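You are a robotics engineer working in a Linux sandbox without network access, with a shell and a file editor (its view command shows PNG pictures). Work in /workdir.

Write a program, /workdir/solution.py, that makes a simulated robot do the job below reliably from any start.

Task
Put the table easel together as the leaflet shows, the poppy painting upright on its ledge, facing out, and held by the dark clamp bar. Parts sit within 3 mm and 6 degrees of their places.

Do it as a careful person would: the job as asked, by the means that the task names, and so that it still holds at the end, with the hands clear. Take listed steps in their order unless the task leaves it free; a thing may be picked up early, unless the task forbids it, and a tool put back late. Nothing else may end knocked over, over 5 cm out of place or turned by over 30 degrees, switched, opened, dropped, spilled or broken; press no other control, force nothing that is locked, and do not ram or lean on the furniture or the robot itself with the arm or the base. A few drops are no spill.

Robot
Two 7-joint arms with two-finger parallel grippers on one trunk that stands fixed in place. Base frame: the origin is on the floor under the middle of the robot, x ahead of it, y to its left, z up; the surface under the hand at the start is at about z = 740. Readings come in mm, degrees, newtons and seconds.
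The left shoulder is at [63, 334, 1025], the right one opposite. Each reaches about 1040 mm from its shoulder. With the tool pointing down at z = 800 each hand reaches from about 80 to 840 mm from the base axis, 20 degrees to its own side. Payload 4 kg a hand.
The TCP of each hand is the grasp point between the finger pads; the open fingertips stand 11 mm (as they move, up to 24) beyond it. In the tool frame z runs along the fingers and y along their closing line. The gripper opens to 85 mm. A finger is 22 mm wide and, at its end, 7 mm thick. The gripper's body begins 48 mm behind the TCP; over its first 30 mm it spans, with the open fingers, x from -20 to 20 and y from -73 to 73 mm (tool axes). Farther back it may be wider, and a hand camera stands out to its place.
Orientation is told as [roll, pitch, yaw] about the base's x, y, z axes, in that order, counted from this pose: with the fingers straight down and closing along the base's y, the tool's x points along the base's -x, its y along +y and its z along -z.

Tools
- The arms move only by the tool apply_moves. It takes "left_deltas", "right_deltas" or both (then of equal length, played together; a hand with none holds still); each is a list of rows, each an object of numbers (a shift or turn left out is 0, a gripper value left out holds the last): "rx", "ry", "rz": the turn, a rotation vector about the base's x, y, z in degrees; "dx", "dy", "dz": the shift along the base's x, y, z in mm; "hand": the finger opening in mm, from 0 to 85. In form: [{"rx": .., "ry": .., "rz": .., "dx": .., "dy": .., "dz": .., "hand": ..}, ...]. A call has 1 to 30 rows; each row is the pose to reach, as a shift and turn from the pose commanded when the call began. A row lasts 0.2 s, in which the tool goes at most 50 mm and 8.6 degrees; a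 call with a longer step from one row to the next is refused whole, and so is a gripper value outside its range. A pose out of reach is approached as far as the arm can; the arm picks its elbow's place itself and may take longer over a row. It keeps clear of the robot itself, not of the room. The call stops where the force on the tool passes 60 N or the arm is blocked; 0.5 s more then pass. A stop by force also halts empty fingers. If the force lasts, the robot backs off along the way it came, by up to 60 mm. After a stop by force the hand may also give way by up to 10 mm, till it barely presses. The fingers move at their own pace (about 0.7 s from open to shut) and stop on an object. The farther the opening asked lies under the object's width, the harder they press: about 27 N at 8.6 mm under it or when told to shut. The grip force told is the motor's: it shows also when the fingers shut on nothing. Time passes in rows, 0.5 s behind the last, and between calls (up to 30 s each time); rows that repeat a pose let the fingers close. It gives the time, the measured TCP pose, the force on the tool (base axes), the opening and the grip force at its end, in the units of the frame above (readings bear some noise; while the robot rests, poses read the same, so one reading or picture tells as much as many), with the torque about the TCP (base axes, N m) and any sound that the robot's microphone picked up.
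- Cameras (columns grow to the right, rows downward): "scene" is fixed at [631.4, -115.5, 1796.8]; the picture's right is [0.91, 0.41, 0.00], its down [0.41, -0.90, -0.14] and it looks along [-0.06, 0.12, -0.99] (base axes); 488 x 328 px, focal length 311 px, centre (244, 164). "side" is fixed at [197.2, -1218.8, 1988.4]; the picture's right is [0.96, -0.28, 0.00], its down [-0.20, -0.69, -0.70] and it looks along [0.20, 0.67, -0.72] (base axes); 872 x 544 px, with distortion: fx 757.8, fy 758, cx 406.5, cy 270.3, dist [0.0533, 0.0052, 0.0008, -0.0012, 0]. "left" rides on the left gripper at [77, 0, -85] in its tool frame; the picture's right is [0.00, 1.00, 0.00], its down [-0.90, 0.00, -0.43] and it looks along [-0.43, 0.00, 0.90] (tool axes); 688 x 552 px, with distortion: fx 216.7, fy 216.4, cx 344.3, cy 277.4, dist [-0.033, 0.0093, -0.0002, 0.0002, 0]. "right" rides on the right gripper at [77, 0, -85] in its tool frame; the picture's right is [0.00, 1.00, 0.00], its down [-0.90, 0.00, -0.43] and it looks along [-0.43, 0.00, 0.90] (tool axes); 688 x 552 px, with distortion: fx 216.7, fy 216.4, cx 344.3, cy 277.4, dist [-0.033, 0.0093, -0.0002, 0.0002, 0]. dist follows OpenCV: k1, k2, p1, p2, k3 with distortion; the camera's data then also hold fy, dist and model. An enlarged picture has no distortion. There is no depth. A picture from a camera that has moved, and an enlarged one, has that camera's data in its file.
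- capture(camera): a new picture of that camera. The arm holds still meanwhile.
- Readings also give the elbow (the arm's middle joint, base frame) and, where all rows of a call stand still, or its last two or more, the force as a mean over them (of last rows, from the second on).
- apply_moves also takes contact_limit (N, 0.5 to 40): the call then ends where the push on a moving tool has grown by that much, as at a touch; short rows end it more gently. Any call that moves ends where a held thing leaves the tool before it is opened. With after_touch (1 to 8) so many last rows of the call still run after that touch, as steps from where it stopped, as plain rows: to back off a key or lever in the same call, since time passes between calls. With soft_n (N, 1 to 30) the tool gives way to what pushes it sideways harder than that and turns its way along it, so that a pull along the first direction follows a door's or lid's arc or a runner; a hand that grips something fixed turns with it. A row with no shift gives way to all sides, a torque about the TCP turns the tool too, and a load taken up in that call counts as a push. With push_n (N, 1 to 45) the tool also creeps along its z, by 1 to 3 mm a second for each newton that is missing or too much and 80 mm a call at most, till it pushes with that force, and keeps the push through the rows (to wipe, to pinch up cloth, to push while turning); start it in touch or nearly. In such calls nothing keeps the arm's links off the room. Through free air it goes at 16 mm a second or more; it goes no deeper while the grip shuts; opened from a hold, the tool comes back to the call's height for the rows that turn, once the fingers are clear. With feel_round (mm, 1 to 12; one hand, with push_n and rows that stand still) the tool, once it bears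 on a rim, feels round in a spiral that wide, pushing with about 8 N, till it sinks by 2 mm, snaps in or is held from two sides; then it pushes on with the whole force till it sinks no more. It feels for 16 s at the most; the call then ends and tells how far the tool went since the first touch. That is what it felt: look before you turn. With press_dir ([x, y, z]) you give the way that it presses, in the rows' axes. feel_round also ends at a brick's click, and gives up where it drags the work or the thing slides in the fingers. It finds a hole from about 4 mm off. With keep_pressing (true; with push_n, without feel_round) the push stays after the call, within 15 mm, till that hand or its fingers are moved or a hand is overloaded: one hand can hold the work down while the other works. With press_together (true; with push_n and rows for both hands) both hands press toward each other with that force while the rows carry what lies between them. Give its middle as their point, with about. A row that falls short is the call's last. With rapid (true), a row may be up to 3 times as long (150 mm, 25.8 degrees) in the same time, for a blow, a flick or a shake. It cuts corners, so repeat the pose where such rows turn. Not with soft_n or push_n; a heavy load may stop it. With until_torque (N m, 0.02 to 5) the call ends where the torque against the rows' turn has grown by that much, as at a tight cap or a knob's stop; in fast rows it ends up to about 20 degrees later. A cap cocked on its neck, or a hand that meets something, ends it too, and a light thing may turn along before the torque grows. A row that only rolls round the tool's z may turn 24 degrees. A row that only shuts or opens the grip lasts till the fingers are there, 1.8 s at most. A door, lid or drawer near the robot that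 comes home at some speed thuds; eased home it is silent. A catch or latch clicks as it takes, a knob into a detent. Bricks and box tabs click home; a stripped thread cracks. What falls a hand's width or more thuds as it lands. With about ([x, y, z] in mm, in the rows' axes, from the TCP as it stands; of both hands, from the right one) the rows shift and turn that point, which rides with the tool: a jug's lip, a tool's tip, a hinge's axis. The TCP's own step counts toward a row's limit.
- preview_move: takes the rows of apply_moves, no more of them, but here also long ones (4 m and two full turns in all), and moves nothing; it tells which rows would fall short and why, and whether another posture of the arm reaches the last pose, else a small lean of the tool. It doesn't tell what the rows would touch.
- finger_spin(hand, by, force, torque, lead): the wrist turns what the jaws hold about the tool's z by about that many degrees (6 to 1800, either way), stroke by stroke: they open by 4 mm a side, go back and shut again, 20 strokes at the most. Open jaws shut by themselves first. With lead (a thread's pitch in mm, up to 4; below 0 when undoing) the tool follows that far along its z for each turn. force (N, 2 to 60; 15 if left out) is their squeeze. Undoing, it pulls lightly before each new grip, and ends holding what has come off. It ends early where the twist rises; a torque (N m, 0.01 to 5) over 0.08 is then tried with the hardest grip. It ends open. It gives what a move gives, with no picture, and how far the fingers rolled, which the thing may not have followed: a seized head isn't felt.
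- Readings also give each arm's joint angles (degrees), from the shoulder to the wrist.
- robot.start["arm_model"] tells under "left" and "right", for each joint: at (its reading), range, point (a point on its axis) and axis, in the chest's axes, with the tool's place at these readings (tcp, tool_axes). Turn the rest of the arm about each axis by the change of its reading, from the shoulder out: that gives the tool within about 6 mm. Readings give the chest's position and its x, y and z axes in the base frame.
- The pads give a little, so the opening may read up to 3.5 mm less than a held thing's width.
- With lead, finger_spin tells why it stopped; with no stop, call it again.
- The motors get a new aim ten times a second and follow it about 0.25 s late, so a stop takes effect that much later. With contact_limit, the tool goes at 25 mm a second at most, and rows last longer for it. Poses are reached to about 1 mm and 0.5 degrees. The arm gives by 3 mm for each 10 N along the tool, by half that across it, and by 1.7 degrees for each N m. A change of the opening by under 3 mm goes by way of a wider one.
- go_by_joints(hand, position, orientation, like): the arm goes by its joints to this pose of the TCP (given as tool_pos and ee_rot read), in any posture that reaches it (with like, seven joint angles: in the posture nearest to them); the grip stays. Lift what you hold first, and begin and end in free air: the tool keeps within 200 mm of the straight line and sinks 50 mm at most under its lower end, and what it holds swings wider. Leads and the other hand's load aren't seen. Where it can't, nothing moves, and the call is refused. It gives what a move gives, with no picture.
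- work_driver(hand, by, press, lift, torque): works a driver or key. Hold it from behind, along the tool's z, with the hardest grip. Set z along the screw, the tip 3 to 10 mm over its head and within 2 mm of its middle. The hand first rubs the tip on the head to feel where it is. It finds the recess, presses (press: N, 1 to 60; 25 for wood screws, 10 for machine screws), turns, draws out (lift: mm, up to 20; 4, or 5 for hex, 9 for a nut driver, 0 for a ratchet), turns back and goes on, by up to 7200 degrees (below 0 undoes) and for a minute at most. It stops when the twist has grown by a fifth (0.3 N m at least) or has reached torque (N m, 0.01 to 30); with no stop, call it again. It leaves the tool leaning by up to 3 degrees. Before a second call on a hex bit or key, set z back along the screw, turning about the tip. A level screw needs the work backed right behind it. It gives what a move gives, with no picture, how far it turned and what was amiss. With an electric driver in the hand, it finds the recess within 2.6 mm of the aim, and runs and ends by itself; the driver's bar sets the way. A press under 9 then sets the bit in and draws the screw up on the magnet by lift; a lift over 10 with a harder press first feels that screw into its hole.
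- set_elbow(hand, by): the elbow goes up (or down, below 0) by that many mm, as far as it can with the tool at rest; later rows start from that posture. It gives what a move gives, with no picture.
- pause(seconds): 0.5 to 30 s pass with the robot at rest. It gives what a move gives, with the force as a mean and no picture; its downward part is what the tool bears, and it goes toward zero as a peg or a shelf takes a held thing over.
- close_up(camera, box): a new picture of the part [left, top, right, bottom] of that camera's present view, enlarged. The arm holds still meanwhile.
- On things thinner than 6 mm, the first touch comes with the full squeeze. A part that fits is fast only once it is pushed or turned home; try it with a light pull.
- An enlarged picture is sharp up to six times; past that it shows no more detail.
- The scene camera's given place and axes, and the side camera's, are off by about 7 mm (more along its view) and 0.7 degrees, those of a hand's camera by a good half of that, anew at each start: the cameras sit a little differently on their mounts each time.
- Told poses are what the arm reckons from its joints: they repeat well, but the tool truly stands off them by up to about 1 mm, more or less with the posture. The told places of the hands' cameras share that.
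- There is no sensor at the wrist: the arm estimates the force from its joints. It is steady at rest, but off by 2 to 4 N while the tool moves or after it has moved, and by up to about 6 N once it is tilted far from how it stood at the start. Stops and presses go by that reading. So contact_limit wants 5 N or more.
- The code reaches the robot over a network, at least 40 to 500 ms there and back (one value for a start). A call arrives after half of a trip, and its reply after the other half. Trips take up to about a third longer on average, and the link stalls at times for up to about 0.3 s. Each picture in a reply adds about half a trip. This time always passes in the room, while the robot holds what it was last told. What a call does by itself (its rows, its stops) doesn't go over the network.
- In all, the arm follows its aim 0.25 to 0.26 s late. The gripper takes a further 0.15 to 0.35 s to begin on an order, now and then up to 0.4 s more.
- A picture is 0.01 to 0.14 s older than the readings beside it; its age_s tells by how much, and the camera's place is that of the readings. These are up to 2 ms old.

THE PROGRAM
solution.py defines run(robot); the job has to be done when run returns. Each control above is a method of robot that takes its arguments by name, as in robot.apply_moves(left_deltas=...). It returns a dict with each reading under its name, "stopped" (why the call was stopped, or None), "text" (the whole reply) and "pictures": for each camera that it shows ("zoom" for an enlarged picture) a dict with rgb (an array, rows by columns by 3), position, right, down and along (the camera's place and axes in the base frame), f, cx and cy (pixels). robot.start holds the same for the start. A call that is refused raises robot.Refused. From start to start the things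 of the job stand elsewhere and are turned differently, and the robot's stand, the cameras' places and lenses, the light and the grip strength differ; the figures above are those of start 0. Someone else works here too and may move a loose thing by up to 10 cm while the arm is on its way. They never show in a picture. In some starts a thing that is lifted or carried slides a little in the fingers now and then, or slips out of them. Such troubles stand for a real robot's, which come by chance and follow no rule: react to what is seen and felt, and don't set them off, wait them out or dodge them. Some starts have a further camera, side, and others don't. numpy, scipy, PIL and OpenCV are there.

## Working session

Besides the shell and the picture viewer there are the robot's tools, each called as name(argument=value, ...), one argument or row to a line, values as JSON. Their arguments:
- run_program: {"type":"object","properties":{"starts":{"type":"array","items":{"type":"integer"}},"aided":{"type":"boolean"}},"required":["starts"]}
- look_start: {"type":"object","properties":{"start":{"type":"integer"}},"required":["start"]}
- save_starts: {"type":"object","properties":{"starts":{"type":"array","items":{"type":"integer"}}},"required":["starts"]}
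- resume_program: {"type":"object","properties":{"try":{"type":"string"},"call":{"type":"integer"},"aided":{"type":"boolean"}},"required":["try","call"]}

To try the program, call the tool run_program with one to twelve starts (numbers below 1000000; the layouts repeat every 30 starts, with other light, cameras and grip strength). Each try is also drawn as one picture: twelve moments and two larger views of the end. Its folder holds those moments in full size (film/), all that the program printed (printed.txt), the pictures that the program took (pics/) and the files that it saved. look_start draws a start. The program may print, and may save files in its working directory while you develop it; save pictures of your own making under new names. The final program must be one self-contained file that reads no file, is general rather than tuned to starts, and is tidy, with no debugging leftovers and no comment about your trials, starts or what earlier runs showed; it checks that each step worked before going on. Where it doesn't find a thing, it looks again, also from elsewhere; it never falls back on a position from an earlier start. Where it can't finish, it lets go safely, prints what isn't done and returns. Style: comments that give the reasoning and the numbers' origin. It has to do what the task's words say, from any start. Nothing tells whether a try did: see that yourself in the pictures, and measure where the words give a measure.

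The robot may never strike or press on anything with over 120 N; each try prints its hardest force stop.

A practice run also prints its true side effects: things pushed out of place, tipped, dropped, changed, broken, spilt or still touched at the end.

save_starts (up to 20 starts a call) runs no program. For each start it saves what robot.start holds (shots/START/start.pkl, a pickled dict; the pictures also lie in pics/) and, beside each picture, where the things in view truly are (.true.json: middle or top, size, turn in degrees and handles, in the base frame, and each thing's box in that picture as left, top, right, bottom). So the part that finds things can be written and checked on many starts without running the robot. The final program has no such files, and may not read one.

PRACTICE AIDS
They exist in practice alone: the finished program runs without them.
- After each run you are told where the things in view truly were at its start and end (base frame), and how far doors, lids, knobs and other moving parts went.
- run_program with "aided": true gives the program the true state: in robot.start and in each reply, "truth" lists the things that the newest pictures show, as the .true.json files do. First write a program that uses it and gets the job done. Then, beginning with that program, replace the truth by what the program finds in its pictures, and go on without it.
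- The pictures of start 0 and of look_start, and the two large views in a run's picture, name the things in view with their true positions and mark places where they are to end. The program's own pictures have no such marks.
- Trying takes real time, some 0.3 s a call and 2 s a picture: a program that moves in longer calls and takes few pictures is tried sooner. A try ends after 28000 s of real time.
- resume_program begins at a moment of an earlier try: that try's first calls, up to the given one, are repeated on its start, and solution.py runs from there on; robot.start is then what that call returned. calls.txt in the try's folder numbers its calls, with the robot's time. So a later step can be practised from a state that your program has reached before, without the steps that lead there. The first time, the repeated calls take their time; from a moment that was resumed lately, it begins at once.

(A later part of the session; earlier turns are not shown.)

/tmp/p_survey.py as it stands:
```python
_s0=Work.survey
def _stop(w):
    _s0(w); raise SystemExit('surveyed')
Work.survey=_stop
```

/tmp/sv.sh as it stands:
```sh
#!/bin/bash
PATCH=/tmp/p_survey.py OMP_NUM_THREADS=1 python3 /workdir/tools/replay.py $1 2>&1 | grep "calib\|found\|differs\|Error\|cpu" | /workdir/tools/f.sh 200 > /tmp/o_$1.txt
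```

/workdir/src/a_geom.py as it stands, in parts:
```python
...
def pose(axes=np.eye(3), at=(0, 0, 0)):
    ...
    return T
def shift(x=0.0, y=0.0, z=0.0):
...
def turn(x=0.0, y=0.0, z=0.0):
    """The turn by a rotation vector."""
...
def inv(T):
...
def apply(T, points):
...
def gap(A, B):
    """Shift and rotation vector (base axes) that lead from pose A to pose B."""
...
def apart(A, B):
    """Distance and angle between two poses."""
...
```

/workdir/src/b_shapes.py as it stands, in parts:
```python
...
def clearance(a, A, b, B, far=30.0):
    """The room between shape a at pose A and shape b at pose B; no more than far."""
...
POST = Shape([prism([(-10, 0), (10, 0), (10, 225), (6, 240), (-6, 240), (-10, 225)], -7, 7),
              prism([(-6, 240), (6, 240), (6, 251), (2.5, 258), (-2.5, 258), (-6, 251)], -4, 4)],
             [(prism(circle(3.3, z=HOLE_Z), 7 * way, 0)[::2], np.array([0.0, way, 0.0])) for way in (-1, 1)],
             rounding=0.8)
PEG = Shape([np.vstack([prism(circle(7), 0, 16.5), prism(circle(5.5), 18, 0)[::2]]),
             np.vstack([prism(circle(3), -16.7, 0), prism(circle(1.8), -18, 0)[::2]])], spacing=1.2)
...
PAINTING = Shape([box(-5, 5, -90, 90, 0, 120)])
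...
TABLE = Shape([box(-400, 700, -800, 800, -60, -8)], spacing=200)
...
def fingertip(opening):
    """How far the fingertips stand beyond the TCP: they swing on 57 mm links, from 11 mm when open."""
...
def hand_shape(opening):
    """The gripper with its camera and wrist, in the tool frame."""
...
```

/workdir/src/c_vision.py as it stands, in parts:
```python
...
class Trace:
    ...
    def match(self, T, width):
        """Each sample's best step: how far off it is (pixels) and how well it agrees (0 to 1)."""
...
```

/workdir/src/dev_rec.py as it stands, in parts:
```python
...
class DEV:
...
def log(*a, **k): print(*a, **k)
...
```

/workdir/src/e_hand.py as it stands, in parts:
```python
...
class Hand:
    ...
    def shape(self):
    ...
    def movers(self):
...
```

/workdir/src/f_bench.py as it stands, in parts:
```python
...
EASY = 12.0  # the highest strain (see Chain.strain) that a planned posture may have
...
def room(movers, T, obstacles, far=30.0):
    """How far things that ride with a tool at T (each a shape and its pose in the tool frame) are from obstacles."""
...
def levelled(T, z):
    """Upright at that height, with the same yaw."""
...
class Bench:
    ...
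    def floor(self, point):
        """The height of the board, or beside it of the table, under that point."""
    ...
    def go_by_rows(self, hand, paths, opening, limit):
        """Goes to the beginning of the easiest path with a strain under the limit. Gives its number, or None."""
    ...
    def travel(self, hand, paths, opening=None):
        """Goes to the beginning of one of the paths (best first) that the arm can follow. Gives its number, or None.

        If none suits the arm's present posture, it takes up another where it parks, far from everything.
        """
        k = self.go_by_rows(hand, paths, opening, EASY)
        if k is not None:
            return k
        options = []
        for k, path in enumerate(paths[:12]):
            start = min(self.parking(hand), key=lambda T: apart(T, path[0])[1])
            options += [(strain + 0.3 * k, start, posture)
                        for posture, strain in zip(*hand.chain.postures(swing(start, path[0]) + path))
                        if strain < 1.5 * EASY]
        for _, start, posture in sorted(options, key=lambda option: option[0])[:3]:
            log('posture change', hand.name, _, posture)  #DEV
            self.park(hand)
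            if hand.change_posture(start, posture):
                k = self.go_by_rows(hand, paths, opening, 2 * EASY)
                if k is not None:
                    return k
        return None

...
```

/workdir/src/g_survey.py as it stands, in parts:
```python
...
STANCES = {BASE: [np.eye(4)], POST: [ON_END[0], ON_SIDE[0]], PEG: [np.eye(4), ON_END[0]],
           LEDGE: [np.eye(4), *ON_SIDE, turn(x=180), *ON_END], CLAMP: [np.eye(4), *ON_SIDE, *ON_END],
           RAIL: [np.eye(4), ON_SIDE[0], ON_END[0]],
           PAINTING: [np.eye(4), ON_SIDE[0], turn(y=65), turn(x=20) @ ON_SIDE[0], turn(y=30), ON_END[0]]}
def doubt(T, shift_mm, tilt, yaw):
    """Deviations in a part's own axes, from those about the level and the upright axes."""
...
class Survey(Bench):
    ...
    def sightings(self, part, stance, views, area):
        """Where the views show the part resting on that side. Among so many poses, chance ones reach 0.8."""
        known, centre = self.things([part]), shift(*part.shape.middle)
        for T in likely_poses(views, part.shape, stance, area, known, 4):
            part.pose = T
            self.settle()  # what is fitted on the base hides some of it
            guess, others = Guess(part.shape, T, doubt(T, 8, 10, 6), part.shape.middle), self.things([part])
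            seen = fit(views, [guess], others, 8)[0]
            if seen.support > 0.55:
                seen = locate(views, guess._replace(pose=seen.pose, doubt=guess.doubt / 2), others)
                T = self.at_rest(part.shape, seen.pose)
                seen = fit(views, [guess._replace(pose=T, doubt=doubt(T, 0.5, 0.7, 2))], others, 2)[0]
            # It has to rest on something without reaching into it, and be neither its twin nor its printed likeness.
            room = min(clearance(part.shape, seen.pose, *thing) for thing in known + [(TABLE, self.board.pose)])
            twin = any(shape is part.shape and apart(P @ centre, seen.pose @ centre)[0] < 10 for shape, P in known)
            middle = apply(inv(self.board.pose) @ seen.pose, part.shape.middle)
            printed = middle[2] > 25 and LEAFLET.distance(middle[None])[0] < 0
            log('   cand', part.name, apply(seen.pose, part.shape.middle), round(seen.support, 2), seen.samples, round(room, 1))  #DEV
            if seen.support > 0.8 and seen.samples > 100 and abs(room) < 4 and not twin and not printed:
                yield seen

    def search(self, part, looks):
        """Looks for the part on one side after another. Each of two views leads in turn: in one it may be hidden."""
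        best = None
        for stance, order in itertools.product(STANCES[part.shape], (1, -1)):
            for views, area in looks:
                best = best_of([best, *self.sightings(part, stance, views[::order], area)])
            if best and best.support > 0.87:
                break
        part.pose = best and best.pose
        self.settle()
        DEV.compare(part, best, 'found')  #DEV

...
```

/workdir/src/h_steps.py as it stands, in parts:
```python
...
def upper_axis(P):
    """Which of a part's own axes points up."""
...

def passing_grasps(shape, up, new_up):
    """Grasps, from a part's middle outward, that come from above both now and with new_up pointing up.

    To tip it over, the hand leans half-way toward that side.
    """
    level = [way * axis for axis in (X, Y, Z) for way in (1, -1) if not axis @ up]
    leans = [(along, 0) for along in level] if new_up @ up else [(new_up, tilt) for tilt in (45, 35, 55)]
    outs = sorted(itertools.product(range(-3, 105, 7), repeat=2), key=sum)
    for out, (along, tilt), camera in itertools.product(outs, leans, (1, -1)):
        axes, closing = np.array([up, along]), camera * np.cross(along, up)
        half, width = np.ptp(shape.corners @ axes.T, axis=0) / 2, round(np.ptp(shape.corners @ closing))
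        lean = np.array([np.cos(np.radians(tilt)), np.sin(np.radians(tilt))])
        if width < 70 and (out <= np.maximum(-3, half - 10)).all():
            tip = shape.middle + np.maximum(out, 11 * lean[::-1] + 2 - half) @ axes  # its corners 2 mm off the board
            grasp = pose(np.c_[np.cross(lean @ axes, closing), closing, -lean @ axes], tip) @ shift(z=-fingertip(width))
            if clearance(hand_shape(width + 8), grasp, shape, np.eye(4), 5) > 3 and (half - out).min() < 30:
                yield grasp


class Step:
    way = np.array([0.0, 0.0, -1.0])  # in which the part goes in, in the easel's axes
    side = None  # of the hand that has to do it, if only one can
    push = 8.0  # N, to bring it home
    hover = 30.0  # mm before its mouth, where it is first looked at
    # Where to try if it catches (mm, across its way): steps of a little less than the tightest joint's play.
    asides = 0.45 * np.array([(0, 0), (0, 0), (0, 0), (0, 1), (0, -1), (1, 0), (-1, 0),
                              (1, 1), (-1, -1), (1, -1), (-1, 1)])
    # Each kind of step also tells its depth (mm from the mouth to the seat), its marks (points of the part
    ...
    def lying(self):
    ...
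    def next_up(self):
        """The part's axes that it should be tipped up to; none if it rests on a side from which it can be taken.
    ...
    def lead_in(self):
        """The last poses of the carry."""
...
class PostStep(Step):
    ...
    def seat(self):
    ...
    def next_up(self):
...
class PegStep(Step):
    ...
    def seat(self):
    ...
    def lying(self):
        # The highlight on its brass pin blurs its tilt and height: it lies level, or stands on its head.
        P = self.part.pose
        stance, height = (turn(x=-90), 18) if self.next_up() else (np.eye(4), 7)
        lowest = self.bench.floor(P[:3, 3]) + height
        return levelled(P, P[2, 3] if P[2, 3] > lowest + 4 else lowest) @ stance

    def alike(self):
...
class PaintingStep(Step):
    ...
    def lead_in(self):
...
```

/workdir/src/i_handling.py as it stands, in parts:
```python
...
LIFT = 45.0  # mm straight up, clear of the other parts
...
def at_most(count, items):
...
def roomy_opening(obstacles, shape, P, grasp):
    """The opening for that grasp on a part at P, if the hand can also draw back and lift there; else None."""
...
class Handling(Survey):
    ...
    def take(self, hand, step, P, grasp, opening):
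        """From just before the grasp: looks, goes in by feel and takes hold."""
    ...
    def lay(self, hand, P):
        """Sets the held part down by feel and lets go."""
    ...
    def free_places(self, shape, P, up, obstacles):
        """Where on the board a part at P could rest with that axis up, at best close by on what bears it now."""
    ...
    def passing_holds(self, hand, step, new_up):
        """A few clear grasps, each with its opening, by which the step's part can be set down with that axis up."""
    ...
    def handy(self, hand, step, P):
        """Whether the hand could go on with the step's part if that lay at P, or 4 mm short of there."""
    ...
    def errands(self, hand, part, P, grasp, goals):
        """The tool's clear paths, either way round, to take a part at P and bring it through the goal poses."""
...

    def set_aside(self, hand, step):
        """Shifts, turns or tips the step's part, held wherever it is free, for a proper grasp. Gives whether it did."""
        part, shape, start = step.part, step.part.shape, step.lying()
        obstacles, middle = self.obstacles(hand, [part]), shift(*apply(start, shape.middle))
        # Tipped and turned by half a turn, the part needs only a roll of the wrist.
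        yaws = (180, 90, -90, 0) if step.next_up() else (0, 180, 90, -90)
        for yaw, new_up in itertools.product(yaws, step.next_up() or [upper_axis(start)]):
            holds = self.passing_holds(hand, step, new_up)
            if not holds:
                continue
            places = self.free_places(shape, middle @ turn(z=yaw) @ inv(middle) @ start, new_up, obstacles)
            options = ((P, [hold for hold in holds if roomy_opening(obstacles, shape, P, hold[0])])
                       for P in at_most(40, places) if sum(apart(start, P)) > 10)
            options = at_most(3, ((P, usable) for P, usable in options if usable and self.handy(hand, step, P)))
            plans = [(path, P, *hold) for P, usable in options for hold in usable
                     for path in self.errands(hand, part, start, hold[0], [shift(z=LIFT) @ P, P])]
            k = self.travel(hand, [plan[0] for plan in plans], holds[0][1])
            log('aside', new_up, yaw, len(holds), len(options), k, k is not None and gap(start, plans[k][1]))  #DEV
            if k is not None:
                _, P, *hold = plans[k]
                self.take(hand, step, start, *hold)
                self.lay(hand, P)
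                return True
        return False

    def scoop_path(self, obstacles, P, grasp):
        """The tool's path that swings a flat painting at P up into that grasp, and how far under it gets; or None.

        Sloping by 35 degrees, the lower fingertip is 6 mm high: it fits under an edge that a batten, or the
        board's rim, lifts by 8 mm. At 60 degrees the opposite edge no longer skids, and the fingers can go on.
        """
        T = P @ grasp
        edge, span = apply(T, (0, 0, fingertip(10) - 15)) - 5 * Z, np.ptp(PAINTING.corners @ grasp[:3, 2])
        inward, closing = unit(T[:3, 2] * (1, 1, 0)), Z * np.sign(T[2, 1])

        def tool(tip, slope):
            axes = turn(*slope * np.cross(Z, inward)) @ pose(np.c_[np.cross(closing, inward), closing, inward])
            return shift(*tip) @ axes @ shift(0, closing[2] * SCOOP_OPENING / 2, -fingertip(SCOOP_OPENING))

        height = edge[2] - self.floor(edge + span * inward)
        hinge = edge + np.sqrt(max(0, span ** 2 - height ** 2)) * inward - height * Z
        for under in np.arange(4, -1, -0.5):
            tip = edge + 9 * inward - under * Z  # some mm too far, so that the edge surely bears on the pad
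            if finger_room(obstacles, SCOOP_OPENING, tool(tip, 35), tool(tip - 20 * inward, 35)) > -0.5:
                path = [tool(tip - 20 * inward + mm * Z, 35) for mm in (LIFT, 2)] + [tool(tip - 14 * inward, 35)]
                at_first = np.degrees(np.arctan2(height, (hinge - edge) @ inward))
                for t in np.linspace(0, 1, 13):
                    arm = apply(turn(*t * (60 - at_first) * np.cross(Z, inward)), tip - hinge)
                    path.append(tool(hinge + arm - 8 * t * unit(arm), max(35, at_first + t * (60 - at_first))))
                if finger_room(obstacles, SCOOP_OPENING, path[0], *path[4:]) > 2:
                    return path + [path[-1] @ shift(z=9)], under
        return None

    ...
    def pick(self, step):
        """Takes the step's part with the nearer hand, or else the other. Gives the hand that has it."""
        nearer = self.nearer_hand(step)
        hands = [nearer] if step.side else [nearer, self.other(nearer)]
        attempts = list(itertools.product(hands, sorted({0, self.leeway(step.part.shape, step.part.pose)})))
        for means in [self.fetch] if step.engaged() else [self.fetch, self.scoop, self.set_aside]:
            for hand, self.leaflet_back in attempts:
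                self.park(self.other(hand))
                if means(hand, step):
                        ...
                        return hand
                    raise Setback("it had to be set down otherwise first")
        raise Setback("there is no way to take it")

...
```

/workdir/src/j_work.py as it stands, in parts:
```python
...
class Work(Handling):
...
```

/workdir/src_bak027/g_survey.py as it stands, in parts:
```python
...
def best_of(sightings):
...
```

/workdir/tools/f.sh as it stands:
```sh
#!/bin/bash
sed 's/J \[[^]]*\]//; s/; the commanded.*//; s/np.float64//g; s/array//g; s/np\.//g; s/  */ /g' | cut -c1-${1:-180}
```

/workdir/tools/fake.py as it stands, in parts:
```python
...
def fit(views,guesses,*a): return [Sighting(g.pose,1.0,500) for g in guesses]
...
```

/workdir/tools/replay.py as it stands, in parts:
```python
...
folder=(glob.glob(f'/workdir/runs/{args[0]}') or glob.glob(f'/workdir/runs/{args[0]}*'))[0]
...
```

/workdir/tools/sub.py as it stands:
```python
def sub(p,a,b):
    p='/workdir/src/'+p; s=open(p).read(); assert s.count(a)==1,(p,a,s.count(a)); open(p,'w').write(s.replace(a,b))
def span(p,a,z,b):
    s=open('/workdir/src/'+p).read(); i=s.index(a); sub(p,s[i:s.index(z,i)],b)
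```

```bash
cd /workdir && cat tools/fake.py; cat /tmp/tw1.py /tmp/tw3.py; n=$(grep -n "INSPECT ledge" runs/034_start16/dev.txt | head -1| cut -d: -f1); tail -n +$n runs/034_start16/dev.txt | tools/f.sh 150 | grep -v "moved\|cand\|review\|   #" | head -40
```

```text
# planning-only rehearsal with a kinematic stand-in for the robot: fake.py layouts...
exec(open('/workdir/tools/dev.py').read())
VERB='-v' in sys.argv
if not VERB: log=lambda *a,**k:(NOTES.append('A' if a[5] is not None else 'a') if a[0]=='aside' else None)
DEV.compare=lambda *a,**k:None
def rest(shape,c,yaw,B):
    best=None
    pts=shape.cloud-shape.middle
    for rx in np.arange(-8,8.1,1):
        for ry in np.arange(-30,31,2):
            R=turn(z=yaw)@turn(rx,ry,0); p=apply(R,pts)+np.r_[c[:2],0]-B[:3,3]*(1,1,0)
            h=np.full(len(p),-8.0)
            for s in BOARD.solids:
                m=((p[:,:2]>s.min(0)[:2])&(p[:,:2]<s.max(0)[:2])).all(1); h[m]=np.maximum(h[m],s[:,2].max())
            z=(h-p[:,2]).max()
            if best is None or z<best[0]-1e-6: best=(z,R)
    return shift(c[0],c[1],B[2,3]+best[0])@best[1]@shift(*-shape.middle)
class Fake:
    class Refused(Exception): pass
    def __init__(s,n):
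        s.start=pickle.load(open(f'/workdir/shots/{n%30}/start.pkl','rb')); s.t=0; s.calls=0; s.minroom=99; s.maxstrain=0
    def state(s,h,T,q,o=None):
        r={f'{h.name}_tool_pos':T[:3,3],f'{h.name}_ee_rot':Rotation.from_matrix((T@DOWN)[:3,:3]).as_euler('xyz',degrees=True),f'{h.name}_joint angles':q[0],'stopped':None}
        if o is not None:
            w=0
            if o==0:
                for p in s.w.parts[1:]:
                    if p.pose is None: continue
                    ys=np.arange(-42,42.1,.25); pts=np.array([(x,y,z) for x in (-10,-5,0,5,10) for z in (fingertip(h.opening-10)-.3,fingertip(h.opening)-6) for y in ys])
                    m=p.shape.distance(apply(inv(p.pose)@T,pts))<0
                    if m.any(): w=max(w,np.ptp(pts[m,1]))
            r[f'{h.name}_opening']=o or w; r[f'{h.name}_gripper_force']=0 if o else 25
        if VERB: print('  ',h.name[0],T[:3,3].round(),r[f'{h.name}_ee_rot'].round(),q[0].round(),r.get(f'{h.name}_opening',''))
        return r
    def go(s,kw):
        h=s.w.hands['left_deltas' in kw]; rows=kw[h.name+'_deltas']; q=h.joints; good=True; last=np.zeros(6); st=0
        for r in rows:
            g=np.array([r[k] for k in('dx','dy','dz','rx','ry','rz')]); n=int(1+max(np.linalg.norm((g-last)[:3])/50,np.linalg.norm((g-last)[3:])/9))
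            for i in range(1,n+1):
                T=moved(h.aim,last+(g-last)*i/n); q,ok=h.chain.solve(T,q,4); good&=ok[0]; st=max(st,h.chain.strain(q)[0])
            last=g
        return h,T,q,good,rows,st
    def apply_moves(s,**kw):
        h,T,q,good,rows,st=s.go(kw); s.t+=len(rows)*.2+1; s.calls+=1; s.maxstrain=max(s.maxstrain,st)
        if not good: NOTES.append('SHORT')
        return s.state(h,T,q,rows[-1].get('hand'))
    def preview_move(s,**kw): return {'text':'' if s.go(kw)[3] else 'fall short'}
    def go_by_joints(s,hand,position,orientation,like):
        h=s.w.hands[hand=='left']; s.t+=6; NOTES.append('gbj')
        return s.state(h,pose(Rotation.from_euler('xyz',orientation,degrees=True).as_matrix(),position)@DOWN,np.array([like]))
def fit(views,guesses,*a): return [Sighting(g.pose,1.0,500) for g in guesses]
def shows_poppies(*a): return True
class V: hand=None
class W(Work):
    def view(s,*a): return V
    def find_base(s,v): s.base.pose=s.true[s.base]
    def lose(s,p): s.true[p]=p.pose; Work.lose(s,p)
    def align_board(s,v): s.board.pose=s.true[s.board]
    def review(s,*a): return False
    def search(s,p,*a): p.pose=s.true[p]
    def face(s,*a):
        r=Work.face(s,*a)
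        if not r and s.painting.pose is not None: NOTES.append('NOFACE')
        return r
    def steady(s,h):
        r=Work.steady(s,h)
        if not r: NOTES.append('NOSTEADY')
        return r
    def put_in(s,step,**k): NOTES.append('|'+''.join(x[:2] for x in step.title.split())); _put_in(s,step,**k)
    def survey(s): _survey(s)
class R: n=0
DEV.rec=R
for n in [int(a) for a in sys.argv[1:] if a.isdigit()]:
    NOTES=[]; f=Fake(n); w=f.w=W(f); t=truth(n); t0=time.time()
    get=lambda name:[x for x in t if x['name'].endswith(name)][0]
    E=shift(*get('base')['centre'][:2],748); B=shift(-5)@E
    w.true={w.base:E,w.board:B,w.painting:E@shift(40,-240)}
    for k,sd in enumerate((1,-1)):
        w.true[w.posts[k]]=E@shift(-105,125*sd,15)@turn(x=-90*sd); w.true[w.pegs[k]]=E@shift(-110,51*sd,7)@turn(z=90-90*sd)
    for p in (w.ledge,w.clamp,w.rail):
        x=get(p.name); w.true[p]=rest(p.shape,np.array(x['centre']),x['yaw']+90,B)
    if os.environ.get('TWEAK'): exec(os.environ['TWEAK'])
    try: w.assemble(); res='ok'
    except (Setback,Impasse) as e: res=f'FAIL {e}'
    except Exception: traceback.print_exc(); res='CRASH'
    w.stand_back()
    print(n,res,f't={f.t:.0f} calls={f.calls} strain={f.maxstrain:.1f} cpu={time.time()-t0:.0f}',' '.join(NOTES),flush=True)
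def put(p,st,x,y,yaw):
    R=turn(z=yaw)@st@shift(*-p.shape.middle); Q=B@shift(x,y,-apply(R,p.shape.corners)[:,2].min())@R
    while clearance(p.shape,Q,BOARD,B)<-0.01: Q=shift(z=1)@Q
    w.true[p]=Q
put(w.pegs[0],turn(x=-90),-120,90,0); put(w.pegs[1],turn(x=-90),-70,-50,0)
put(w.rail,turn(y=90),-50,-250,10)
put(w.ledge,turn(x=180) if n%2 else turn(y=90),-30,255,5)
mid=shift(*-PAINTING.middle)
flat=E@shift(115,-239,5)@turn(y=90)@mid if n<30 else E@shift(-38,-240,27)@turn(y=-103)@mid
def ff(s,h,_f=Work.find_front,flat=flat):
    s.painting.pose=flat
W.find_front=ff
INSPECT ledge 237 (([ 0.54, 0.45, -0.25, 0.04, -2.69, 0.07]), True_)
CHECKPOINT 237 cpu 125
 #239 t=507.4 r apply [403.9, -140.4, 967.7] [0.4, -35.3, -30.6] F [1.0, 2.7, -1.4] o 85.3 0.1 
front painting [ 464.57 -176.53 807.38] [-0.07 0.12 -0.29] (1.0, 197) err [-0.43 -1.53 -0.62]
poppies 0.3198213672277568 69.625134264232
 #242 t=511.6 l apply [443.2, 404.6, 1087.3] [-0.1, -0.2, -135.0] F [0.4, 1.4, -3.0] o 73.6 0.0 
 #243 t=513.4 l apply [443.2, 404.6, 1087.4] [-0.1, -0.2, -135.0] F [0.2, 0.7, -3.0] o 85.3 0.1 
 #245 t=518.3 r apply [465.7, -176.6, 929.9] [0.1, -0.5, -90.7] F [1.1, 1.0, -0.4] o 23.9 0.2 
grasp painting 3 6 2
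pick painting [ 464.09 -175.39 807.15] [-0.43 -0.13 -0.16] (0.98, 152) err [-0.91 -0.39 -0.85]
 #247 t=520.4 r apply [464.6, -174.7, 914.3] [0.1, -0.5, -90.7] F [2.4, 0.9, 1.7] o 23.9 0.0 
 #248 t=523.1 r apply [464.7, -175.2, 869.6] [0.1, -0.5, -90.7] F [0.4, -0.5, -0.1] o 23.9 0.0 {'contact_limit': 10}
 #249 t=524.9 r apply [464.7, -175.2, 869.8] [0.1, -0.5, -90.1] F [-0.3, -0.6, -1.6] o 9.9 38.3 
 #250 t=527.4 r apply [464.7, -175.5, 915.2] [0.1, -0.5, -90.2] F [0.6, 0.3, -1.3] o 0.0 29.3 stopped in row 8 (right hand): the held thing left the t
The painting: it slipped out of the fingers.
 #251 t=529.1 r apply [464.6, -175.5, 915.1] [0.1, -0.5, -90.2] F [0.5, 0.2, -1.1] o 9.9 0.0 
 #252 t=531.5 r apply [464.5, -175.1, 974.6] [0.1, -0.5, -90.2] F [2.2, 0.1, -1.5] o 9.9 0.0 
 #254 t=534.6 r apply [381.7, -253.1, 1053.6] [0.0, 0.1, -90.2] F [1.3, 1.7, -0.2] o 9.9 0.0 
 #257 t=538.0 r apply [548.1, -253.1, 1054.0] [0.0, 0.1, -90.2] F [-1.0, 0.2, -0.9] o 9.9 0.1 
board [418.7 65.8 747.34] 0.87 667
found painting [ 463.39 -174.47 807.77] [ 0.43 -0.17 179.5 ] (0.95, 396) err [-1.61 0.53 -0.23]
 #260 t=548.9 r apply [350.2, -327.0, 907.5] [7.0, 0.2, -60.6] F [0.0, 1.1, -0.9] o 9.9 0.0 
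front painting [ 464.22 -175.25 807.04] [-0.06 0.15 -0.55] (0.99, 153) err [-0.78 -0.25 -0.96]
poppies 0.320164891789763 70.3519313304721
 #263 t=554.1 r apply [463.9, -174.9, 928.4] [0.1, -0.1, -90.4] F [1.3, -0.4, 0.1] o 23.9 0.1 
grasp painting 3 6 2
pick painting [ 463.87 -174.96 807.03] [-0.29 -0.03 -0.42] (0.98, 152) err [-1.13 0.04 -0.97]
 #265 t=556.1 r apply [463.8, -174.4, 913.7] [0.1, -0.1, -90.4] F [1.9, -0.2, -0.1] o 23.9 0.0 
 #266 t=558.9 r apply [463.8, -174.1, 868.7] [0.1, -0.1, -90.4] F [1.7, 0.1, 0.3] o 23.9 0.1 {'contact_limit': 10}
 #267 t=560.9 r apply [463.9, -174.0, 868.9] [0.2, -0.1, -90.4] F [1.5, -0.5, 0.6] o 9.9 37.7 
 #268 t=563.3 r apply [463.5, -175.0, 913.8] [0.1, -0.1, -90.4] F [3.5, -0.1, -3.3] o 9.9 38.1 
posture change right 0.914066988814842 [-48.73 16.93 -51.06 85.42 13.17 83.9 87.5 ]
 #270 t=568.1 r apply [443.9, -403.7, 1086.7] [-0.1, 0.1, -134.8] F [1.6, 1.0, -3.1] o 9.9 37.8 
posture change right 0.9261035093092889 [-42.78 14.9 -41.8 85.6 9.94 83.28 90.78]
posture change right 1.0575268615452846 [-61.13 30.87 -83.33 85.09 30.64 90.8 69.36]
The painting: there is no way to its place.
 #272 t=575.8 r apply [464.1, -174.0, 913.9] [0.1, 0.0, -90.6] F [1.1, -0.6, -1.0] o 0.0 30.3 stopped in row 16 (right hand): the held thing left the 
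The painting: it slipped out of the fingers.
 #273 t=577.5 r apply [464.1, -174.1, 914.0] [0.1, 0.0, -90.6] F [0.8, -0.3, -1.0] o 9.9 0.1 
 #274 t=579.9 r apply [463.6, -174.3, 974.3] [0.2, 0.0, -90.6] F [1.0, 2.2, -3.6] o 9.9 0.0 
```

```bash
cd /workdir && cat >> /tmp/p_survey.py <<'E'
if folder.split('/')[-1][:3]<='034':
    _f0=Work.face
    Work.face=lambda w,h,t,d,dist,*a: False if dist==270 and len(d)==1 else _f0(w,h,t,d,dist,*a)
E
cat > /tmp/p16.py <<'E'
_r0=Bench.route
def _route(s,hand,movers,start,goal,obstacles,long_way):
    r=_r0(s,hand,movers,start,goal,obstacles,long_way)
    if 268<=DEV.rec.n<=271:
        print('route',DEV.rec.n,bool(r),start[:3,3],goal[:3,3],[[round(clearance(sh,T@h,*t,30),1) for t in obstacles] for T in (start,goal) for sh,h in movers[1:]])
    return r
Bench.route=_route
E
(PATCH=/tmp/p16.py OMP_NUM_THREADS=1 python3 tools/replay.py 034_start16 own from=237 2>&1 | grep "route\|PREV\|REFUS\|posture" | tools/f.sh 260) & echo 034_start28 034_start25 034_start16 034_start18 034_start29 034_start27| tr ' ' '\n' | xargs -P2 -n1 /tmp/sv.sh; wait; for s in 28 25 16 18 29 27; do echo == $s; grep -v "ledge\|post\|painting\|^cpu\|right" /tmp/o_034_start$s.txt; done
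```

```text
route 268 True [ 463.5 -175. 913.8] [347.45 67.46 993.96] [[30, 30, 30, 30, 30, 30, 30, 30, 30, 30, 30, 30], [30, 30, 30, 30, 30, 30, 30, 30, 30, 30, 30, 30]]
posture change right 0.914066988814842 [-48.73 16.93 -51.06 85.42 13.17 83.9 87.5 ]
route 268 True [ 463.5 -175. 913.8] [ 444. -403.6 1087.34] [[30, 30, 30, 30, 30, 30, 30, 30, 30, 30, 30, 30], [30, 30, 30, 30, 30, 30, 30, 30, 30, 30, 30, 30]]
 REFUSED go_by_joints it found no way there; nothing moved
 REFUSED go_by_joints it found no way there; nothing moved
 REFUSED go_by_joints it found no way there; nothing moved
 REFUSED go_by_joints it found no way there; nothing moved
posture change right 0.9261035093092889 [-42.78 14.9 -41.8 85.6 9.94 83.28 90.78]
 REFUSED go_by_joints it found no way there; nothing moved
 REFUSED go_by_joints it found no way there; nothing moved
 REFUSED go_by_joints it found no way there; nothing moved
 REFUSED go_by_joints it found no way there; nothing moved
posture change right 1.0575268615452846 [-61.13 30.87 -83.33 85.09 30.64 90.8 69.36]
 REFUSED go_by_joints it found no way there; nothing moved
 REFUSED go_by_joints it found no way there; nothing moved
 REFUSED go_by_joints it found no way there; nothing moved
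 REFUSED go_by_joints it found no way there; nothing moved
route 270 True [ 443.9 -403.7 1086.7] [ 463.84 -174.65 914.18] [[30, 30, 30, 30, 30, 30, 30, 30, 30, 30, 30, 30], [30, 30, 30, 30, 30, 30, 30, 30, 30, 30, 30, 30]]
posture change right 1.3799606140747613 [-31.09 12.58 -25.59 85.93 5.44 82.72 -84.65]
== 28
calib left [-0.16 -0.66 -0.71 0.12 -0.21 0.17] [475.18 15.35 747.55] [0.92 0.98 0.98 0.99 0.98 0.99]
found clamp bar [532.48 270.52 763.46] [ 0.31 -0.18 0.02] (0.99, 558) err [0.48 0.52 0.46]
found top rail [306.93 -20.2 750.54] [-20.46 -0.48 172.27] (0.91, 245) err [-1.07 0.8 -1.46]
found peg [365.07 66.11 754.3 ] [-0.13 -0.07 0.07] (0.93, 189) err [ 0.07 0.11 -0.7 ]
found peg [365.45 -36.58 754.14] [ -0.13 0.03 178.59] (0.92, 189) err [ 0.45 -0.58 -0.86]
CHECKPOINT 47 cpu 64
== 25
calib left [ 2.28 4.44 -5.22 0.09 -0.03 -0.28] [424.93 65.07 747.92] [0.92 0.99 0.98 0.99 0.99 0.96 0.99]
found clamp bar [525.05 305.45 761.29] [ 9. 4.6 -148.94] (0.99, 554) err [0.05 0.45 0.29]
found top rail [ 414.19 -223.18 759.79] [ -36.88 -1.58 -172.96] (1.0, 440) err [ 0.19 -0.18 0.79]
found peg [315.26 115.83 754.82] [-0.18 -0.03 0.02] (0.95, 189) err [ 0.26 -0.17 -0.18]
found peg [315.68 13.19 754.62] [ -0.03 0.17 179.14] (0.89, 189) err [ 0.68 -0.81 -0.38]
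CHECKPOINT 50 cpu 61
== 16
calib left [ 3.47 2.17 -5.67 0.09 0.38 -0.63] [425.81 66.41 747.27] [0.92 0.99 0.98 0.98 0.99 0.93 0.99]
found clamp bar [559.61 357.29 758.44] [ 11.13 11.94 -103.73] (0.98, 532) err [-0.39 2.29 -1.56]
found top rail [ 513.79 -183.98 754.52] [-0.02 -0.55 -7.63] (1.0, 226) err [ 1.79 -0.98 -0.48]
found peg [314.61 115.64 756.72] [0.19 0.05 0.02] (0.89, 186) err [-0.39 -0.36 1.72]
found peg [315.19 13.59 755.95] [ -0.04 -0.53 -178.84] (0.85, 186) err [ 0.19 -0.41 0.95]
CHECKPOINT 50 cpu 79
== 18
calib left [-0.25 1.68 -3.38 0.07 0.1 0.45] [473.96 64.65 748.68] [0.91 0.98 0.99 0.98 0.97 0.95 0.98]
found clamp bar [562.62 370.13 763.75] [ 0.33 -1.98 157.26] (0.99, 552) err [-0.38 -0.87 0.75]
found top rail [ 476.64 -157.31 756.7 ] [ -0.03 -0.24 -177.43] (0.99, 428) err [-1.36 -0.31 1.7 ]
found peg [363.55 13.61 755.45] [ 0.04 0.01 178.95] (0.9, 188) err [-1.45 -0.39 0.45]
found peg [363.43 116.2 756.33] [ 0.16 0.03 -0.27] (0.92, 186) err [-1.57 0.2 1.33]
CHECKPOINT 50 cpu 77
== 29
calib left [-5.99 3.96 -1.23 -0.11 0.81 -0.19] [474. 15.32 749.1 ] [0.94 0.99 0.99 0.98 0.98 0.99]
found clamp bar [590.34 231.86 760.92] [ 14.83 0.81 -174.42] (1.0, 550) err [-0.66 -1.14 1.92]
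found top rail [ 429.2 -234.14 763.95] [-0.23 0.12 -0.02] (0.99, 426) err [-0.8 0.86 0.95]
found peg [365.62 67.09 756.16] [ 0.1 0.03 -0. ] (0.94, 188) err [0.62 1.09 1.16]
found peg [365.74 -35.38 755.85] [ 0.07 0.22 179.28] (0.91, 186) err [0.74 0.62 0.85]
CHECKPOINT 47 cpu 48
== 27
calib left [-0.62 -5.91 -4.25 -0.12 0.18 -0.47] [574.82 -34.47 748.66] [0.91 0.97 0.98 0.98 0.97 0.98]
found clamp bar [685.14 255.9 760.09] [ 6.77 8.21 -77.69] (0.93, 569) err [0.14 0.9 1.09]
found top rail [ 531.74 -381.09 759.42] [4.88 0.84 0.57] (0.98, 381) err [-0.26 0.91 -0.58]
found peg [464.79 17.46 755.26] [ 0.05 -0.01 0.42] (0.92, 186) err [-0.21 1.46 0.26]
found peg [465.29 -85.48 754.99] [ -0.13 -0.23 178.96] (0.84, 186) err [ 0.29 0.52 -0.01]
CHECKPOINT 48 cpu 69
```

```bash
cd /workdir && cat > /tmp/e3.py <<'E'
exec(open('/workdir/tools/sub.py').read())
sub('g_survey.py','''                seen = fit(views, [guess._replace(pose=T, doubt=doubt(T, 0.5, 0.7, 2))], others, 2)[0]
''','''                rests = fit(views, [guess._replace(pose=T, doubt=doubt(T, 0.5, 0.7, 2))], others, 2)[0]
                seen = rests._replace(support=(seen.support + rests.support) / 2)
''')
sub('g_survey.py','''            for views, area in looks:
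                best = best_of([best, *self.sightings(part, stance, views[::order], area)])
''','''            seen = best_of(seen for views, area in looks for seen in self.sightings(part, stance, views[::order], area))
            if seen and (not best or seen.support > best.support + 0.03):
                best = seen
''')
sub('f_bench.py','''                if k is not None:
                    return k
        return None

    def parking''','''                if k is not None:
                    return k
        return self.go_by_rows(hand, paths, opening, 2 * EASY) if hand.load else None

    def parking''')
E
python3 /tmp/e3.py
cat > tools/drops.py <<'E'
# drops.py stepnumber seed count: can a part dropped at random be taken again? planning only
import sys
ARGS=[int(a) for a in sys.argv[1:] if a.isdigit()]; sys.argv=[a for a in sys.argv if not a.isdigit()]
_s=open('/workdir/tools/fake.py').read()
exec(_s[:_s.index('for n in [int(a)')])
_setup=_s[_s.index('    NOTES=[]'):_s.index("    if os.environ.get('TWEAK')")]
import textwrap
def drop(w,p,st,xy,yaw):
    things=w.things([p])+[(TABLE,w.board.pose)]; best=None
    for tilt in ([0] if p.shape is PEG else range(-24,25,3)):
        long=np.eye(3)[np.ptp(apply(st,p.shape.corners),axis=0)[:2].argmax()]
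        Q=shift(*xy,748+110)@turn(z=yaw)@turn(*tilt*np.cross(Z,long))@st@shift(*-p.shape.middle)
        if p.shape is PEG: Q=shift(z=-50)@Q
        r=room([(p.shape,Q)],np.eye(4),things)
        if r<1: continue
        while r>0.1: Q=shift(z=-max(r,.3))@Q; r=room([(p.shape,Q)],np.eye(4),things)
        if best is None or apply(Q,p.shape.middle)[2]<apply(best,p.shape.middle)[2]-.01: best=Q
    return best
k=ARGS[0]
for seed in range(ARGS[1],ARGS[1]+ARGS[2]):
    rng=np.random.default_rng(seed); n=int(rng.integers(30))
    exec(textwrap.dedent(_setup))
    for p in w.parts: p.pose=w.true[p]
    for s in w.steps[:k]: s.part.pose=s.seat(); s.part.place=inv(E)@s.part.pose
    step=w.steps[k]; p=step.part; Q=None
    a,b=apply(p.pose,p.shape.middle),apply(step.lead_in()[0],p.shape.middle)
    while Q is None:
        xy=(a+rng.random()*(b-a))[:2]+rng.normal(0,45 if p.shape is PEG else 25,2)
        sts=STANCES[p.shape]; i=0 if rng.random()<.7 else int(rng.integers(min(3,len(sts))))
        if p.shape is PAINTING: sts=[turn(y=90),turn(y=-90)]; i=int(rng.integers(2))
        yaw=rng.random()*360 if p.shape in(PEG,POST) else rng.normal(0,30)
        Q=drop(w,p,sts[i],xy,yaw) if xy[0]>B[0,3]-170 else None
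    p.pose=w.true[p]=Q; res='FAIL'; t0=time.time()
    for tr in range(4):
        try: w.pick(step); res='ok'; break
        except Setback as e:
            if 'otherwise' not in str(e): res='FAIL '+str(e); break
    print(seed,'layout',n,'stance',i,'at',(apply(Q,p.shape.middle)-E[:3,3]).round(),'yaw',round(yaw),res,f'cpu={time.time()-t0:.0f}',''.join(x[0] for x in NOTES),flush=True)
E
export OMP_NUM_THREADS=1; (timeout 550 python3 tools/drops.py 3 0 20 > /tmp/d1.txt 2>&1 & timeout 550 python3 tools/drops.py 2 100 20 > /tmp/d2.txt 2>&1; wait); cat /tmp/d1.txt /tmp/d2.txt
```

```text
0 layout 25 stance 1 at [ -61. -199.   78.] yaw 329 ok cpu=3 g
1 layout 14 stance 0 at [   3. -102.   43.] yaw 152 ok cpu=2 g
2 layout 25 stance 0 at [ -84. -257.   51.] yaw 262 ok cpu=2 
3 layout 24 stance 0 at [ -70. -222.   26.] yaw 156 ok cpu=1 
4 layout 21 stance 0 at [ -10. -138.   33.] yaw 136 ok cpu=3 g
5 layout 20 stance 0 at [-26. -87.  45.] yaw 138 ok cpu=1 g
6 layout 13 stance 0 at [-133. -191.   15.] yaw 119 ok cpu=10 aA
7 layout 28 stance 0 at [ -18. -102.   44.] yaw 314 ok cpu=3 
8 layout 21 stance 0 at [-35. -71.  43.] yaw 141 ok cpu=4 g
9 layout 12 stance 1 at [-116. -182.   18.] yaw 330 FAIL there is no way to take it cpu=12 aaaa
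10 layout 23 stance 0 at [-103. -207.   15.] yaw 49 ok cpu=2 
11 layout 4 stance 0 at [ -22. -170.   32.] yaw 334 ok cpu=4 A
12 layout 18 stance 0 at [ 13. -52.  45.] yaw 83 ok cpu=3 
13 layout 26 stance 0 at [  9. -86.  45.] yaw 341 FAIL cpu=12 AAAA
14 layout 4 stance 0 at [-106. -257.   15.] yaw 197 ok cpu=2 
15 layout 27 stance 0 at [ -55. -119.   81.] yaw 53 ok cpu=1 
16 layout 16 stance 0 at [ -34. -145.   28.] yaw 8 ok cpu=2 
17 layout 22 stance 0 at [-102. -254.   22.] yaw 139 ok cpu=11 aaA
18 layout 26 stance 0 at [ -13. -143.   76.] yaw 203 ok cpu=1 
19 layout 17 stance 0 at [  3. -90.  45.] yaw 259 FAIL cpu=19 AAAA
100 layout 23 stance 1 at [ -23. -125.   39.] yaw 215 FAIL there is no way to take it cpu=9 aaaa
101 layout 9 stance 0 at [ -52. -166.   32.] yaw 332 ok cpu=2 
102 layout 13 stance 0 at [ -20. -167.   41.] yaw 167 ok cpu=2 
103 layout 16 stance 0 at [ -65. -240.   15.] yaw 37 ok cpu=2 
104 layout 21 stance 0 at [ -48. -120.   33.] yaw 271 ok cpu=1 
105 layout 8 stance 0 at [ 49. -63.  38.] yaw 74 ok cpu=4 
106 layout 16 stance 0 at [ -88. -250.   23.] yaw 69 ok cpu=13 aA
107 layout 3 stance 0 at [ -56. -117.   33.] yaw 28 ok cpu=2 
108 layout 0 stance 0 at [ -61. -144.   33.] yaw 192 ok cpu=2 
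109 layout 16 stance 0 at [ -17. -122.  102.] yaw 70 ok cpu=1 g
110 layout 17 stance 0 at [ -20. -155.   30.] yaw 315 ok cpu=6 AggggggA
111 layout 14 stance 0 at [ -84. -238.   23.] yaw 39 ok cpu=2 
112 layout 5 stance 0 at [-31. -85.  39.] yaw 179 ok cpu=4 gggA
113 layout 8 stance 0 at [ -91. -281.   15.] yaw 360 ok cpu=3 
114 layout 4 stance 0 at [-112. -204.   19.] yaw 232 ok cpu=1 
115 layout 18 stance 0 at [ -60. -114.   37.] yaw 42 ok cpu=2 
116 layout 7 stance 0 at [ -96. -216.   14.] yaw 114 ok cpu=6 aaA
117 layout 3 stance 0 at [-122. -185.   16.] yaw 109 ok cpu=11 aA
118 layout 11 stance 0 at [  -4. -122.   73.] yaw 13 ok cpu=2 g
119 layout 12 stance 1 at [ -49. -118.   36.] yaw 9 FAIL there is no way to take it cpu=24 aaaa
```

```bash
cd /workdir && sed -i 's/^k=ARGS\[0\]/KK=ARGS[0]/; s/w.steps\[:k\]/w.steps[:KK]/; s/step=w.steps\[k\]/step=w.steps[KK]/' tools/drops.py && python3 - <<'E'
s=open('/workdir/tools/drops.py').read()
s=s.replace("        Q=drop(w,p,sts[i],xy,yaw) if xy[0]>B[0,3]-170 else None\n","        Q=drop(w,p,sts[i],xy,yaw) if xy[0]>B[0,3]-170 else None\n        if Q is not None and p.shape is PEG and Q[2,3]>748+(19 if i else 8): Q=None\n")
open('/workdir/tools/drops.py','w').write(s)
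E
export OMP_NUM_THREADS=1; (timeout 550 python3 tools/drops.py 3 0 20 > /tmp/d1.txt 2>&1 & timeout 550 python3 tools/drops.py 2 100 20 > /tmp/d2.txt 2>&1; wait); cat /tmp/d1.txt /tmp/d2.txt
cat > /tmp/slips.py <<'E'
import glob,re,numpy as np,sys
for f in sorted(glob.glob('/workdir/runs/0*/dev.txt')):
    if f.split('/')[3][:3]<sys.argv[1]: continue
    pick=None; pend=None; out=[]
    for l in open(f):
        m=re.match(r'(pick|found) ([a-z ]+) \[(.*?)\]',l)
        if m and m[1]=='pick': pick=(m[2],np.array(m[3].split(),float))
        if 'slipped out' in l: pend=pick
        if m and m[1]=='found' and pend and m[2]==pend[0]: out.append(f"{pend[0]} {np.linalg.norm(np.array(m[3].split(),float)-pend[1]):.0f}"); pend=None
    if out or pend: print(f.split('/')[3],out,pend and pend[0]+' ?' or '')
E
python3 /tmp/slips.py 026
```

```text
0 layout 25 stance 1 at [-52. -59.  18.] yaw 329 ok cpu=4 Ag
1 layout 14 stance 0 at [   9. -155.    7.] yaw 152 ok cpu=3 Ag
2 layout 25 stance 0 at [ -96. -175.    7.] yaw 262 ok cpu=3 Ag
3 layout 24 stance 0 at [-89. -22.   7.] yaw 1 ok cpu=1 
4 layout 21 stance 1 at [-43. -51.  18.] yaw 133 ok cpu=6 A
5 layout 20 stance 1 at [-100.  -37.   18.] yaw 235 ok cpu=6 gA
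6 layout 13 stance 1 at [ 32. -71.  18.] yaw 3 FAIL there is no way to take it cpu=2 
7 layout 28 stance 0 at [ -24. -134.    7.] yaw 314 FAIL the fingers shut to 18 mm, not 14 cpu=2 A
8 layout 21 stance 1 at [-43.   4.  18.] yaw 92 FAIL the fingers shut to 10 mm, not 14 cpu=3 A
9 layout 12 stance 1 at [-153.  -35.   18.] yaw 330 ok cpu=4 A
10 layout 23 stance 0 at [-122.  -49.    7.] yaw 49 ok cpu=1 
11 layout 4 stance 0 at [-105.  -21.    7.] yaw 133 ok cpu=1 
12 layout 18 stance 0 at [-96. -88.   7.] yaw 1 ok cpu=1 
13 layout 26 stance 1 at [-32. -58.  18.] yaw 186 ok cpu=6 gA
14 layout 4 stance 0 at [-141. -200.    7.] yaw 197 FAIL there is no way to take it cpu=1 
15 layout 27 stance 0 at [ -85. -132.    7.] yaw 53 FAIL the fingers shut to 19 mm, not 14 cpu=1 
16 layout 16 stance 1 at [ 39. -68.  18.] yaw 67 FAIL there is no way to take it cpu=20 aaaa
17 layout 22 stance 0 at [-117. -115.    7.] yaw 139 ok cpu=2 g
18 layout 26 stance 0 at [  -1. -135.    7.] yaw 203 FAIL there is no way to take it cpu=1 
19 layout 17 stance 0 at [  11. -123.    7.] yaw 259 FAIL there is no way to take it cpu=1 
100 layout 23 stance 0 at [-77. 144.   7.] yaw 193 FAIL there is no way to take it cpu=1 
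101 layout 9 stance 0 at [ 33. 125.   7.] yaw 290 FAIL there is no way to take it cpu=1 
102 layout 13 stance 0 at [42.  6.  7.] yaw 39 FAIL there is no way to take it cpu=8 gggagggagggaa
103 layout 16 stance 0 at [-56.   8.   7.] yaw 37 ok cpu=1 g
104 layout 21 stance 1 at [-42.  73.  18.] yaw 24 FAIL the fingers shut to 24 mm, not 14 cpu=5 A
105 layout 8 stance 0 at [ 24. 165.   7.] yaw 200 ok cpu=1 
106 layout 16 stance 0 at [-83.  45.   7.] yaw 69 ok cpu=2 g
107 layout 3 stance 0 at [-76. -11.   7.] yaw 162 ok cpu=1 
108 layout 0 stance 0 at [50. 28.  7.] yaw 27 FAIL there is no way to take it cpu=5 aaaa
109 layout 16 stance 1 at [-42.  36.  18.] yaw 345 FAIL there is no way to take it cpu=10 aaaa
110 layout 17 stance 0 at [-41.  56.   7.] yaw 230 FAIL there is no way to take it cpu=1 
111 layout 14 stance 0 at [-86.  29.   7.] yaw 39 ok cpu=2 
112 layout 5 stance 1 at [-38.  53.  18.] yaw 68 ok cpu=17 gAggggggAggggggA
113 layout 8 stance 0 at [-96. -42.   7.] yaw 360 ok cpu=3 A
114 layout 4 stance 0 at [-135.   98.    7.] yaw 232 ok cpu=3 A
115 layout 18 stance 0 at [-51.  50.   7.] yaw 54 ok cpu=2 g
116 layout 7 stance 0 at [-117.   30.    7.] yaw 114 ok cpu=1 
117 layout 3 stance 0 at [-153.  128.    7.] yaw 109 ok cpu=1 
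118 layout 11 stance 1 at [-22. 120.  18.] yaw 26 FAIL there is no way to take it cpu=2 
119 layout 12 stance 1 at [-67.  76.  18.] yaw 9 FAIL there is no way to take it cpu=2 
027_start0 ['post 8'] 
027_start1 ['top rail 23'] 
027_start14 ['post 1', 'post 4', 'peg 28'] 
027_start3 ['post 5'] 
030_start11 ['post 4'] 
031_start15 ['ledge 11'] 
031_start17 ['post 1', 'painting 3', 'top rail 4'] 
031_start20 ['clamp bar 3'] 
031_start22 ['post 4'] 
034_start16 ['painting 1', 'painting 34'] 
034_start18 ['peg 153'] 
034_start27 ['ledge 8', 'top rail 2', 'top rail 4'] 
```

```bash
cd /workdir && cat > /tmp/e4.py <<'E'
exec(open('/workdir/tools/sub.py').read())
span('h_steps.py','def passing_grasps','class Step:','''def passing_grasps(shape, up, new_up):
    """Grasps, from a part's middle outward, that come from above both now and with new_up pointing up.

    To tip it over, the hand leans half-way toward that side.
    """
    body = shape.solids[0] if shape is PEG else shape.corners
    level = [way * axis for axis in (X, Y, Z) for way in (1, -1) if not axis @ up]
    leans = itertools.product((0, 20, 35), level) if new_up @ up else itertools.product((45, 35, 55), [new_up])
    for (tilt, along), camera in itertools.product(leans, (1, -1)):
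        axes, closing = np.array([up, along]), camera * np.cross(along, up)
        half, width = np.ptp(body @ axes.T, axis=0) / 2, round(np.ptp(shape.corners @ closing))
        middle = ((body @ axes.T).min(0) + half) @ axes + shape.middle @ closing * closing
        lean = np.array([np.cos(np.radians(tilt)), np.sin(np.radians(tilt))])
        outs = list(itertools.product(*(np.arange(-3, max(-2, reach - 10), 7) for reach in half)))
        for out in sorted(outs, key=sum) + [(-3, 7)] * (tilt == 0):  # the last for a peg that lies along a wall
            tip = middle + np.maximum(out, 11 * lean[::-1] + 2 - half) @ axes  # its corners 2 mm off the board
            grasp = pose(np.c_[np.cross(lean @ axes, closing), closing, -lean @ axes], tip) @ shift(z=-fingertip(width))
            if (half - out).min() < 30 and clearance(hand_shape(width + 8), grasp, shape, np.eye(4), 5) > 3:
                yield grasp


''')
sub('h_steps.py','''        for out in sorted(outs, key=sum) + [(-3, 7)] * (tilt == 0):  # the last for a peg that lies along a wall
''','''        outs = sorted(outs, key=sum) + [(-3, 7)] * (tilt == 0)  # the last is for a peg that lies along a wall
        for out in outs if width < 70 else ():
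''')
sub('h_steps.py','''        stance, height = (turn(x=-90), 18) if self.next_up() else (np.eye(4), 7)
        lowest = self.bench.floor(P[:3, 3]) + height
        return levelled(P, P[2, 3] if P[2, 3] > lowest + 4 else lowest) @ stance
''','''        axes, stance, height = (self.bench.base.pose, turn(x=-90), 18) if self.next_up() else (P, np.eye(4), 7)
        lowest = self.bench.floor(P[:3, 3]) + height
        return levelled(pose(axes[:3, :3], P[:3, 3]), P[2, 3] if P[2, 3] > lowest + 4 else lowest) @ stance
''')
span('i_handling.py','    def set_aside','    def scoop_path','''    def set_down_anew(self, hand, step, new_up):
        """Holds the step's part wherever it is free, and lays it where it is handier. Gives whether it did."""
        part, shape, start = step.part, step.part.shape, step.lying()
        obstacles, middle = self.obstacles(hand, [part]), shift(*apply(start, shape.middle))
        holds = self.passing_holds(hand, step, new_up)
        # Tipped and turned by half a turn, the part needs only a roll of the wrist.
        for yaw in () if not holds else (0, 180, 90, -90) if new_up @ upper_axis(start) else (180, 90, -90, 0):
            places = self.free_places(shape, middle @ turn(z=yaw) @ inv(middle) @ start, new_up, obstacles)
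            options = ((P, [hold for hold in holds if roomy_opening(obstacles, shape, P, hold[0])])
                       for P in at_most(50, places) if sum(apart(start, P)) > 10)
            options = at_most(3, ((P, usable) for P, usable in options if usable and self.handy(hand, step, P)))
            plans = [(path, P, *hold) for P, usable in options for hold in usable
                     for path in self.errands(hand, part, start, hold[0], [shift(z=LIFT) @ P, P])]
            k = self.travel(hand, [plan[0] for plan in plans], holds[0][1])
            log('aside', new_up, yaw, len(holds), len(options), k, k is not None and gap(start, plans[k][1]))  #DEV
            if k is not None:
                _, P, *hold = plans[k]
                self.take(hand, step, start, *hold)
                self.lay(hand, P)
                return True
        return False

    def tip_over(self, hand, step):
        return any(self.set_down_anew(hand, step, new_up) for new_up in step.next_up())

    def set_aside(self, hand, step):
        return self.set_down_anew(hand, step, upper_axis(step.lying()))

''')
sub('i_handling.py','[self.fetch, self.scoop, self.set_aside]','[self.fetch, self.scoop, self.tip_over, self.set_aside]')
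s=open('/workdir/tools/fake.py').read()
open('/workdir/tools/fake.py','w').write(s.replace('ys=np.arange(-42,42.1,.25)','ys=np.arange(-h.opening/2,h.opening/2,.25)'))
E
python3 /tmp/e4.py; export OMP_NUM_THREADS=1; (timeout 550 python3 tools/drops.py 3 0 20 > /tmp/d1.txt 2>&1 & timeout 550 python3 tools/drops.py 2 100 20 > /tmp/d2.txt 2>&1; wait); cat /tmp/d1.txt /tmp/d2.txt | grep -v "ok cpu=[0-9] "
```

```text
6 layout 13 stance 1 at [ 32. -71.  18.] yaw 3 FAIL there is no way to take it cpu=0 
7 layout 28 stance 0 at [ -24. -134.    7.] yaw 314 FAIL there is no way to take it cpu=1 
13 layout 26 stance 1 at [-32. -58.  18.] yaw 186 FAIL cpu=16 gAAAA
14 layout 4 stance 0 at [-141. -200.    7.] yaw 197 FAIL the fingers shut to 18 mm, not 36 cpu=1 A
16 layout 16 stance 1 at [ 39. -68.  18.] yaw 67 FAIL there is no way to take it cpu=0 
18 layout 26 stance 0 at [  -1. -135.    7.] yaw 203 FAIL there is no way to take it cpu=0 
19 layout 17 stance 0 at [  11. -123.    7.] yaw 259 FAIL there is no way to take it cpu=0 
101 layout 9 stance 0 at [ 33. 125.   7.] yaw 290 FAIL there is no way to take it cpu=0 
102 layout 13 stance 0 at [42.  6.  7.] yaw 39 FAIL there is no way to take it cpu=9 aaaa
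104 layout 21 stance 1 at [-42.  73.  18.] yaw 24 FAIL there is no way to take it cpu=0 
108 layout 0 stance 0 at [50. 28.  7.] yaw 27 FAIL there is no way to take it cpu=13 aaaa
110 layout 17 stance 0 at [-41.  56.   7.] yaw 230 FAIL there is no way to take it cpu=0 
```

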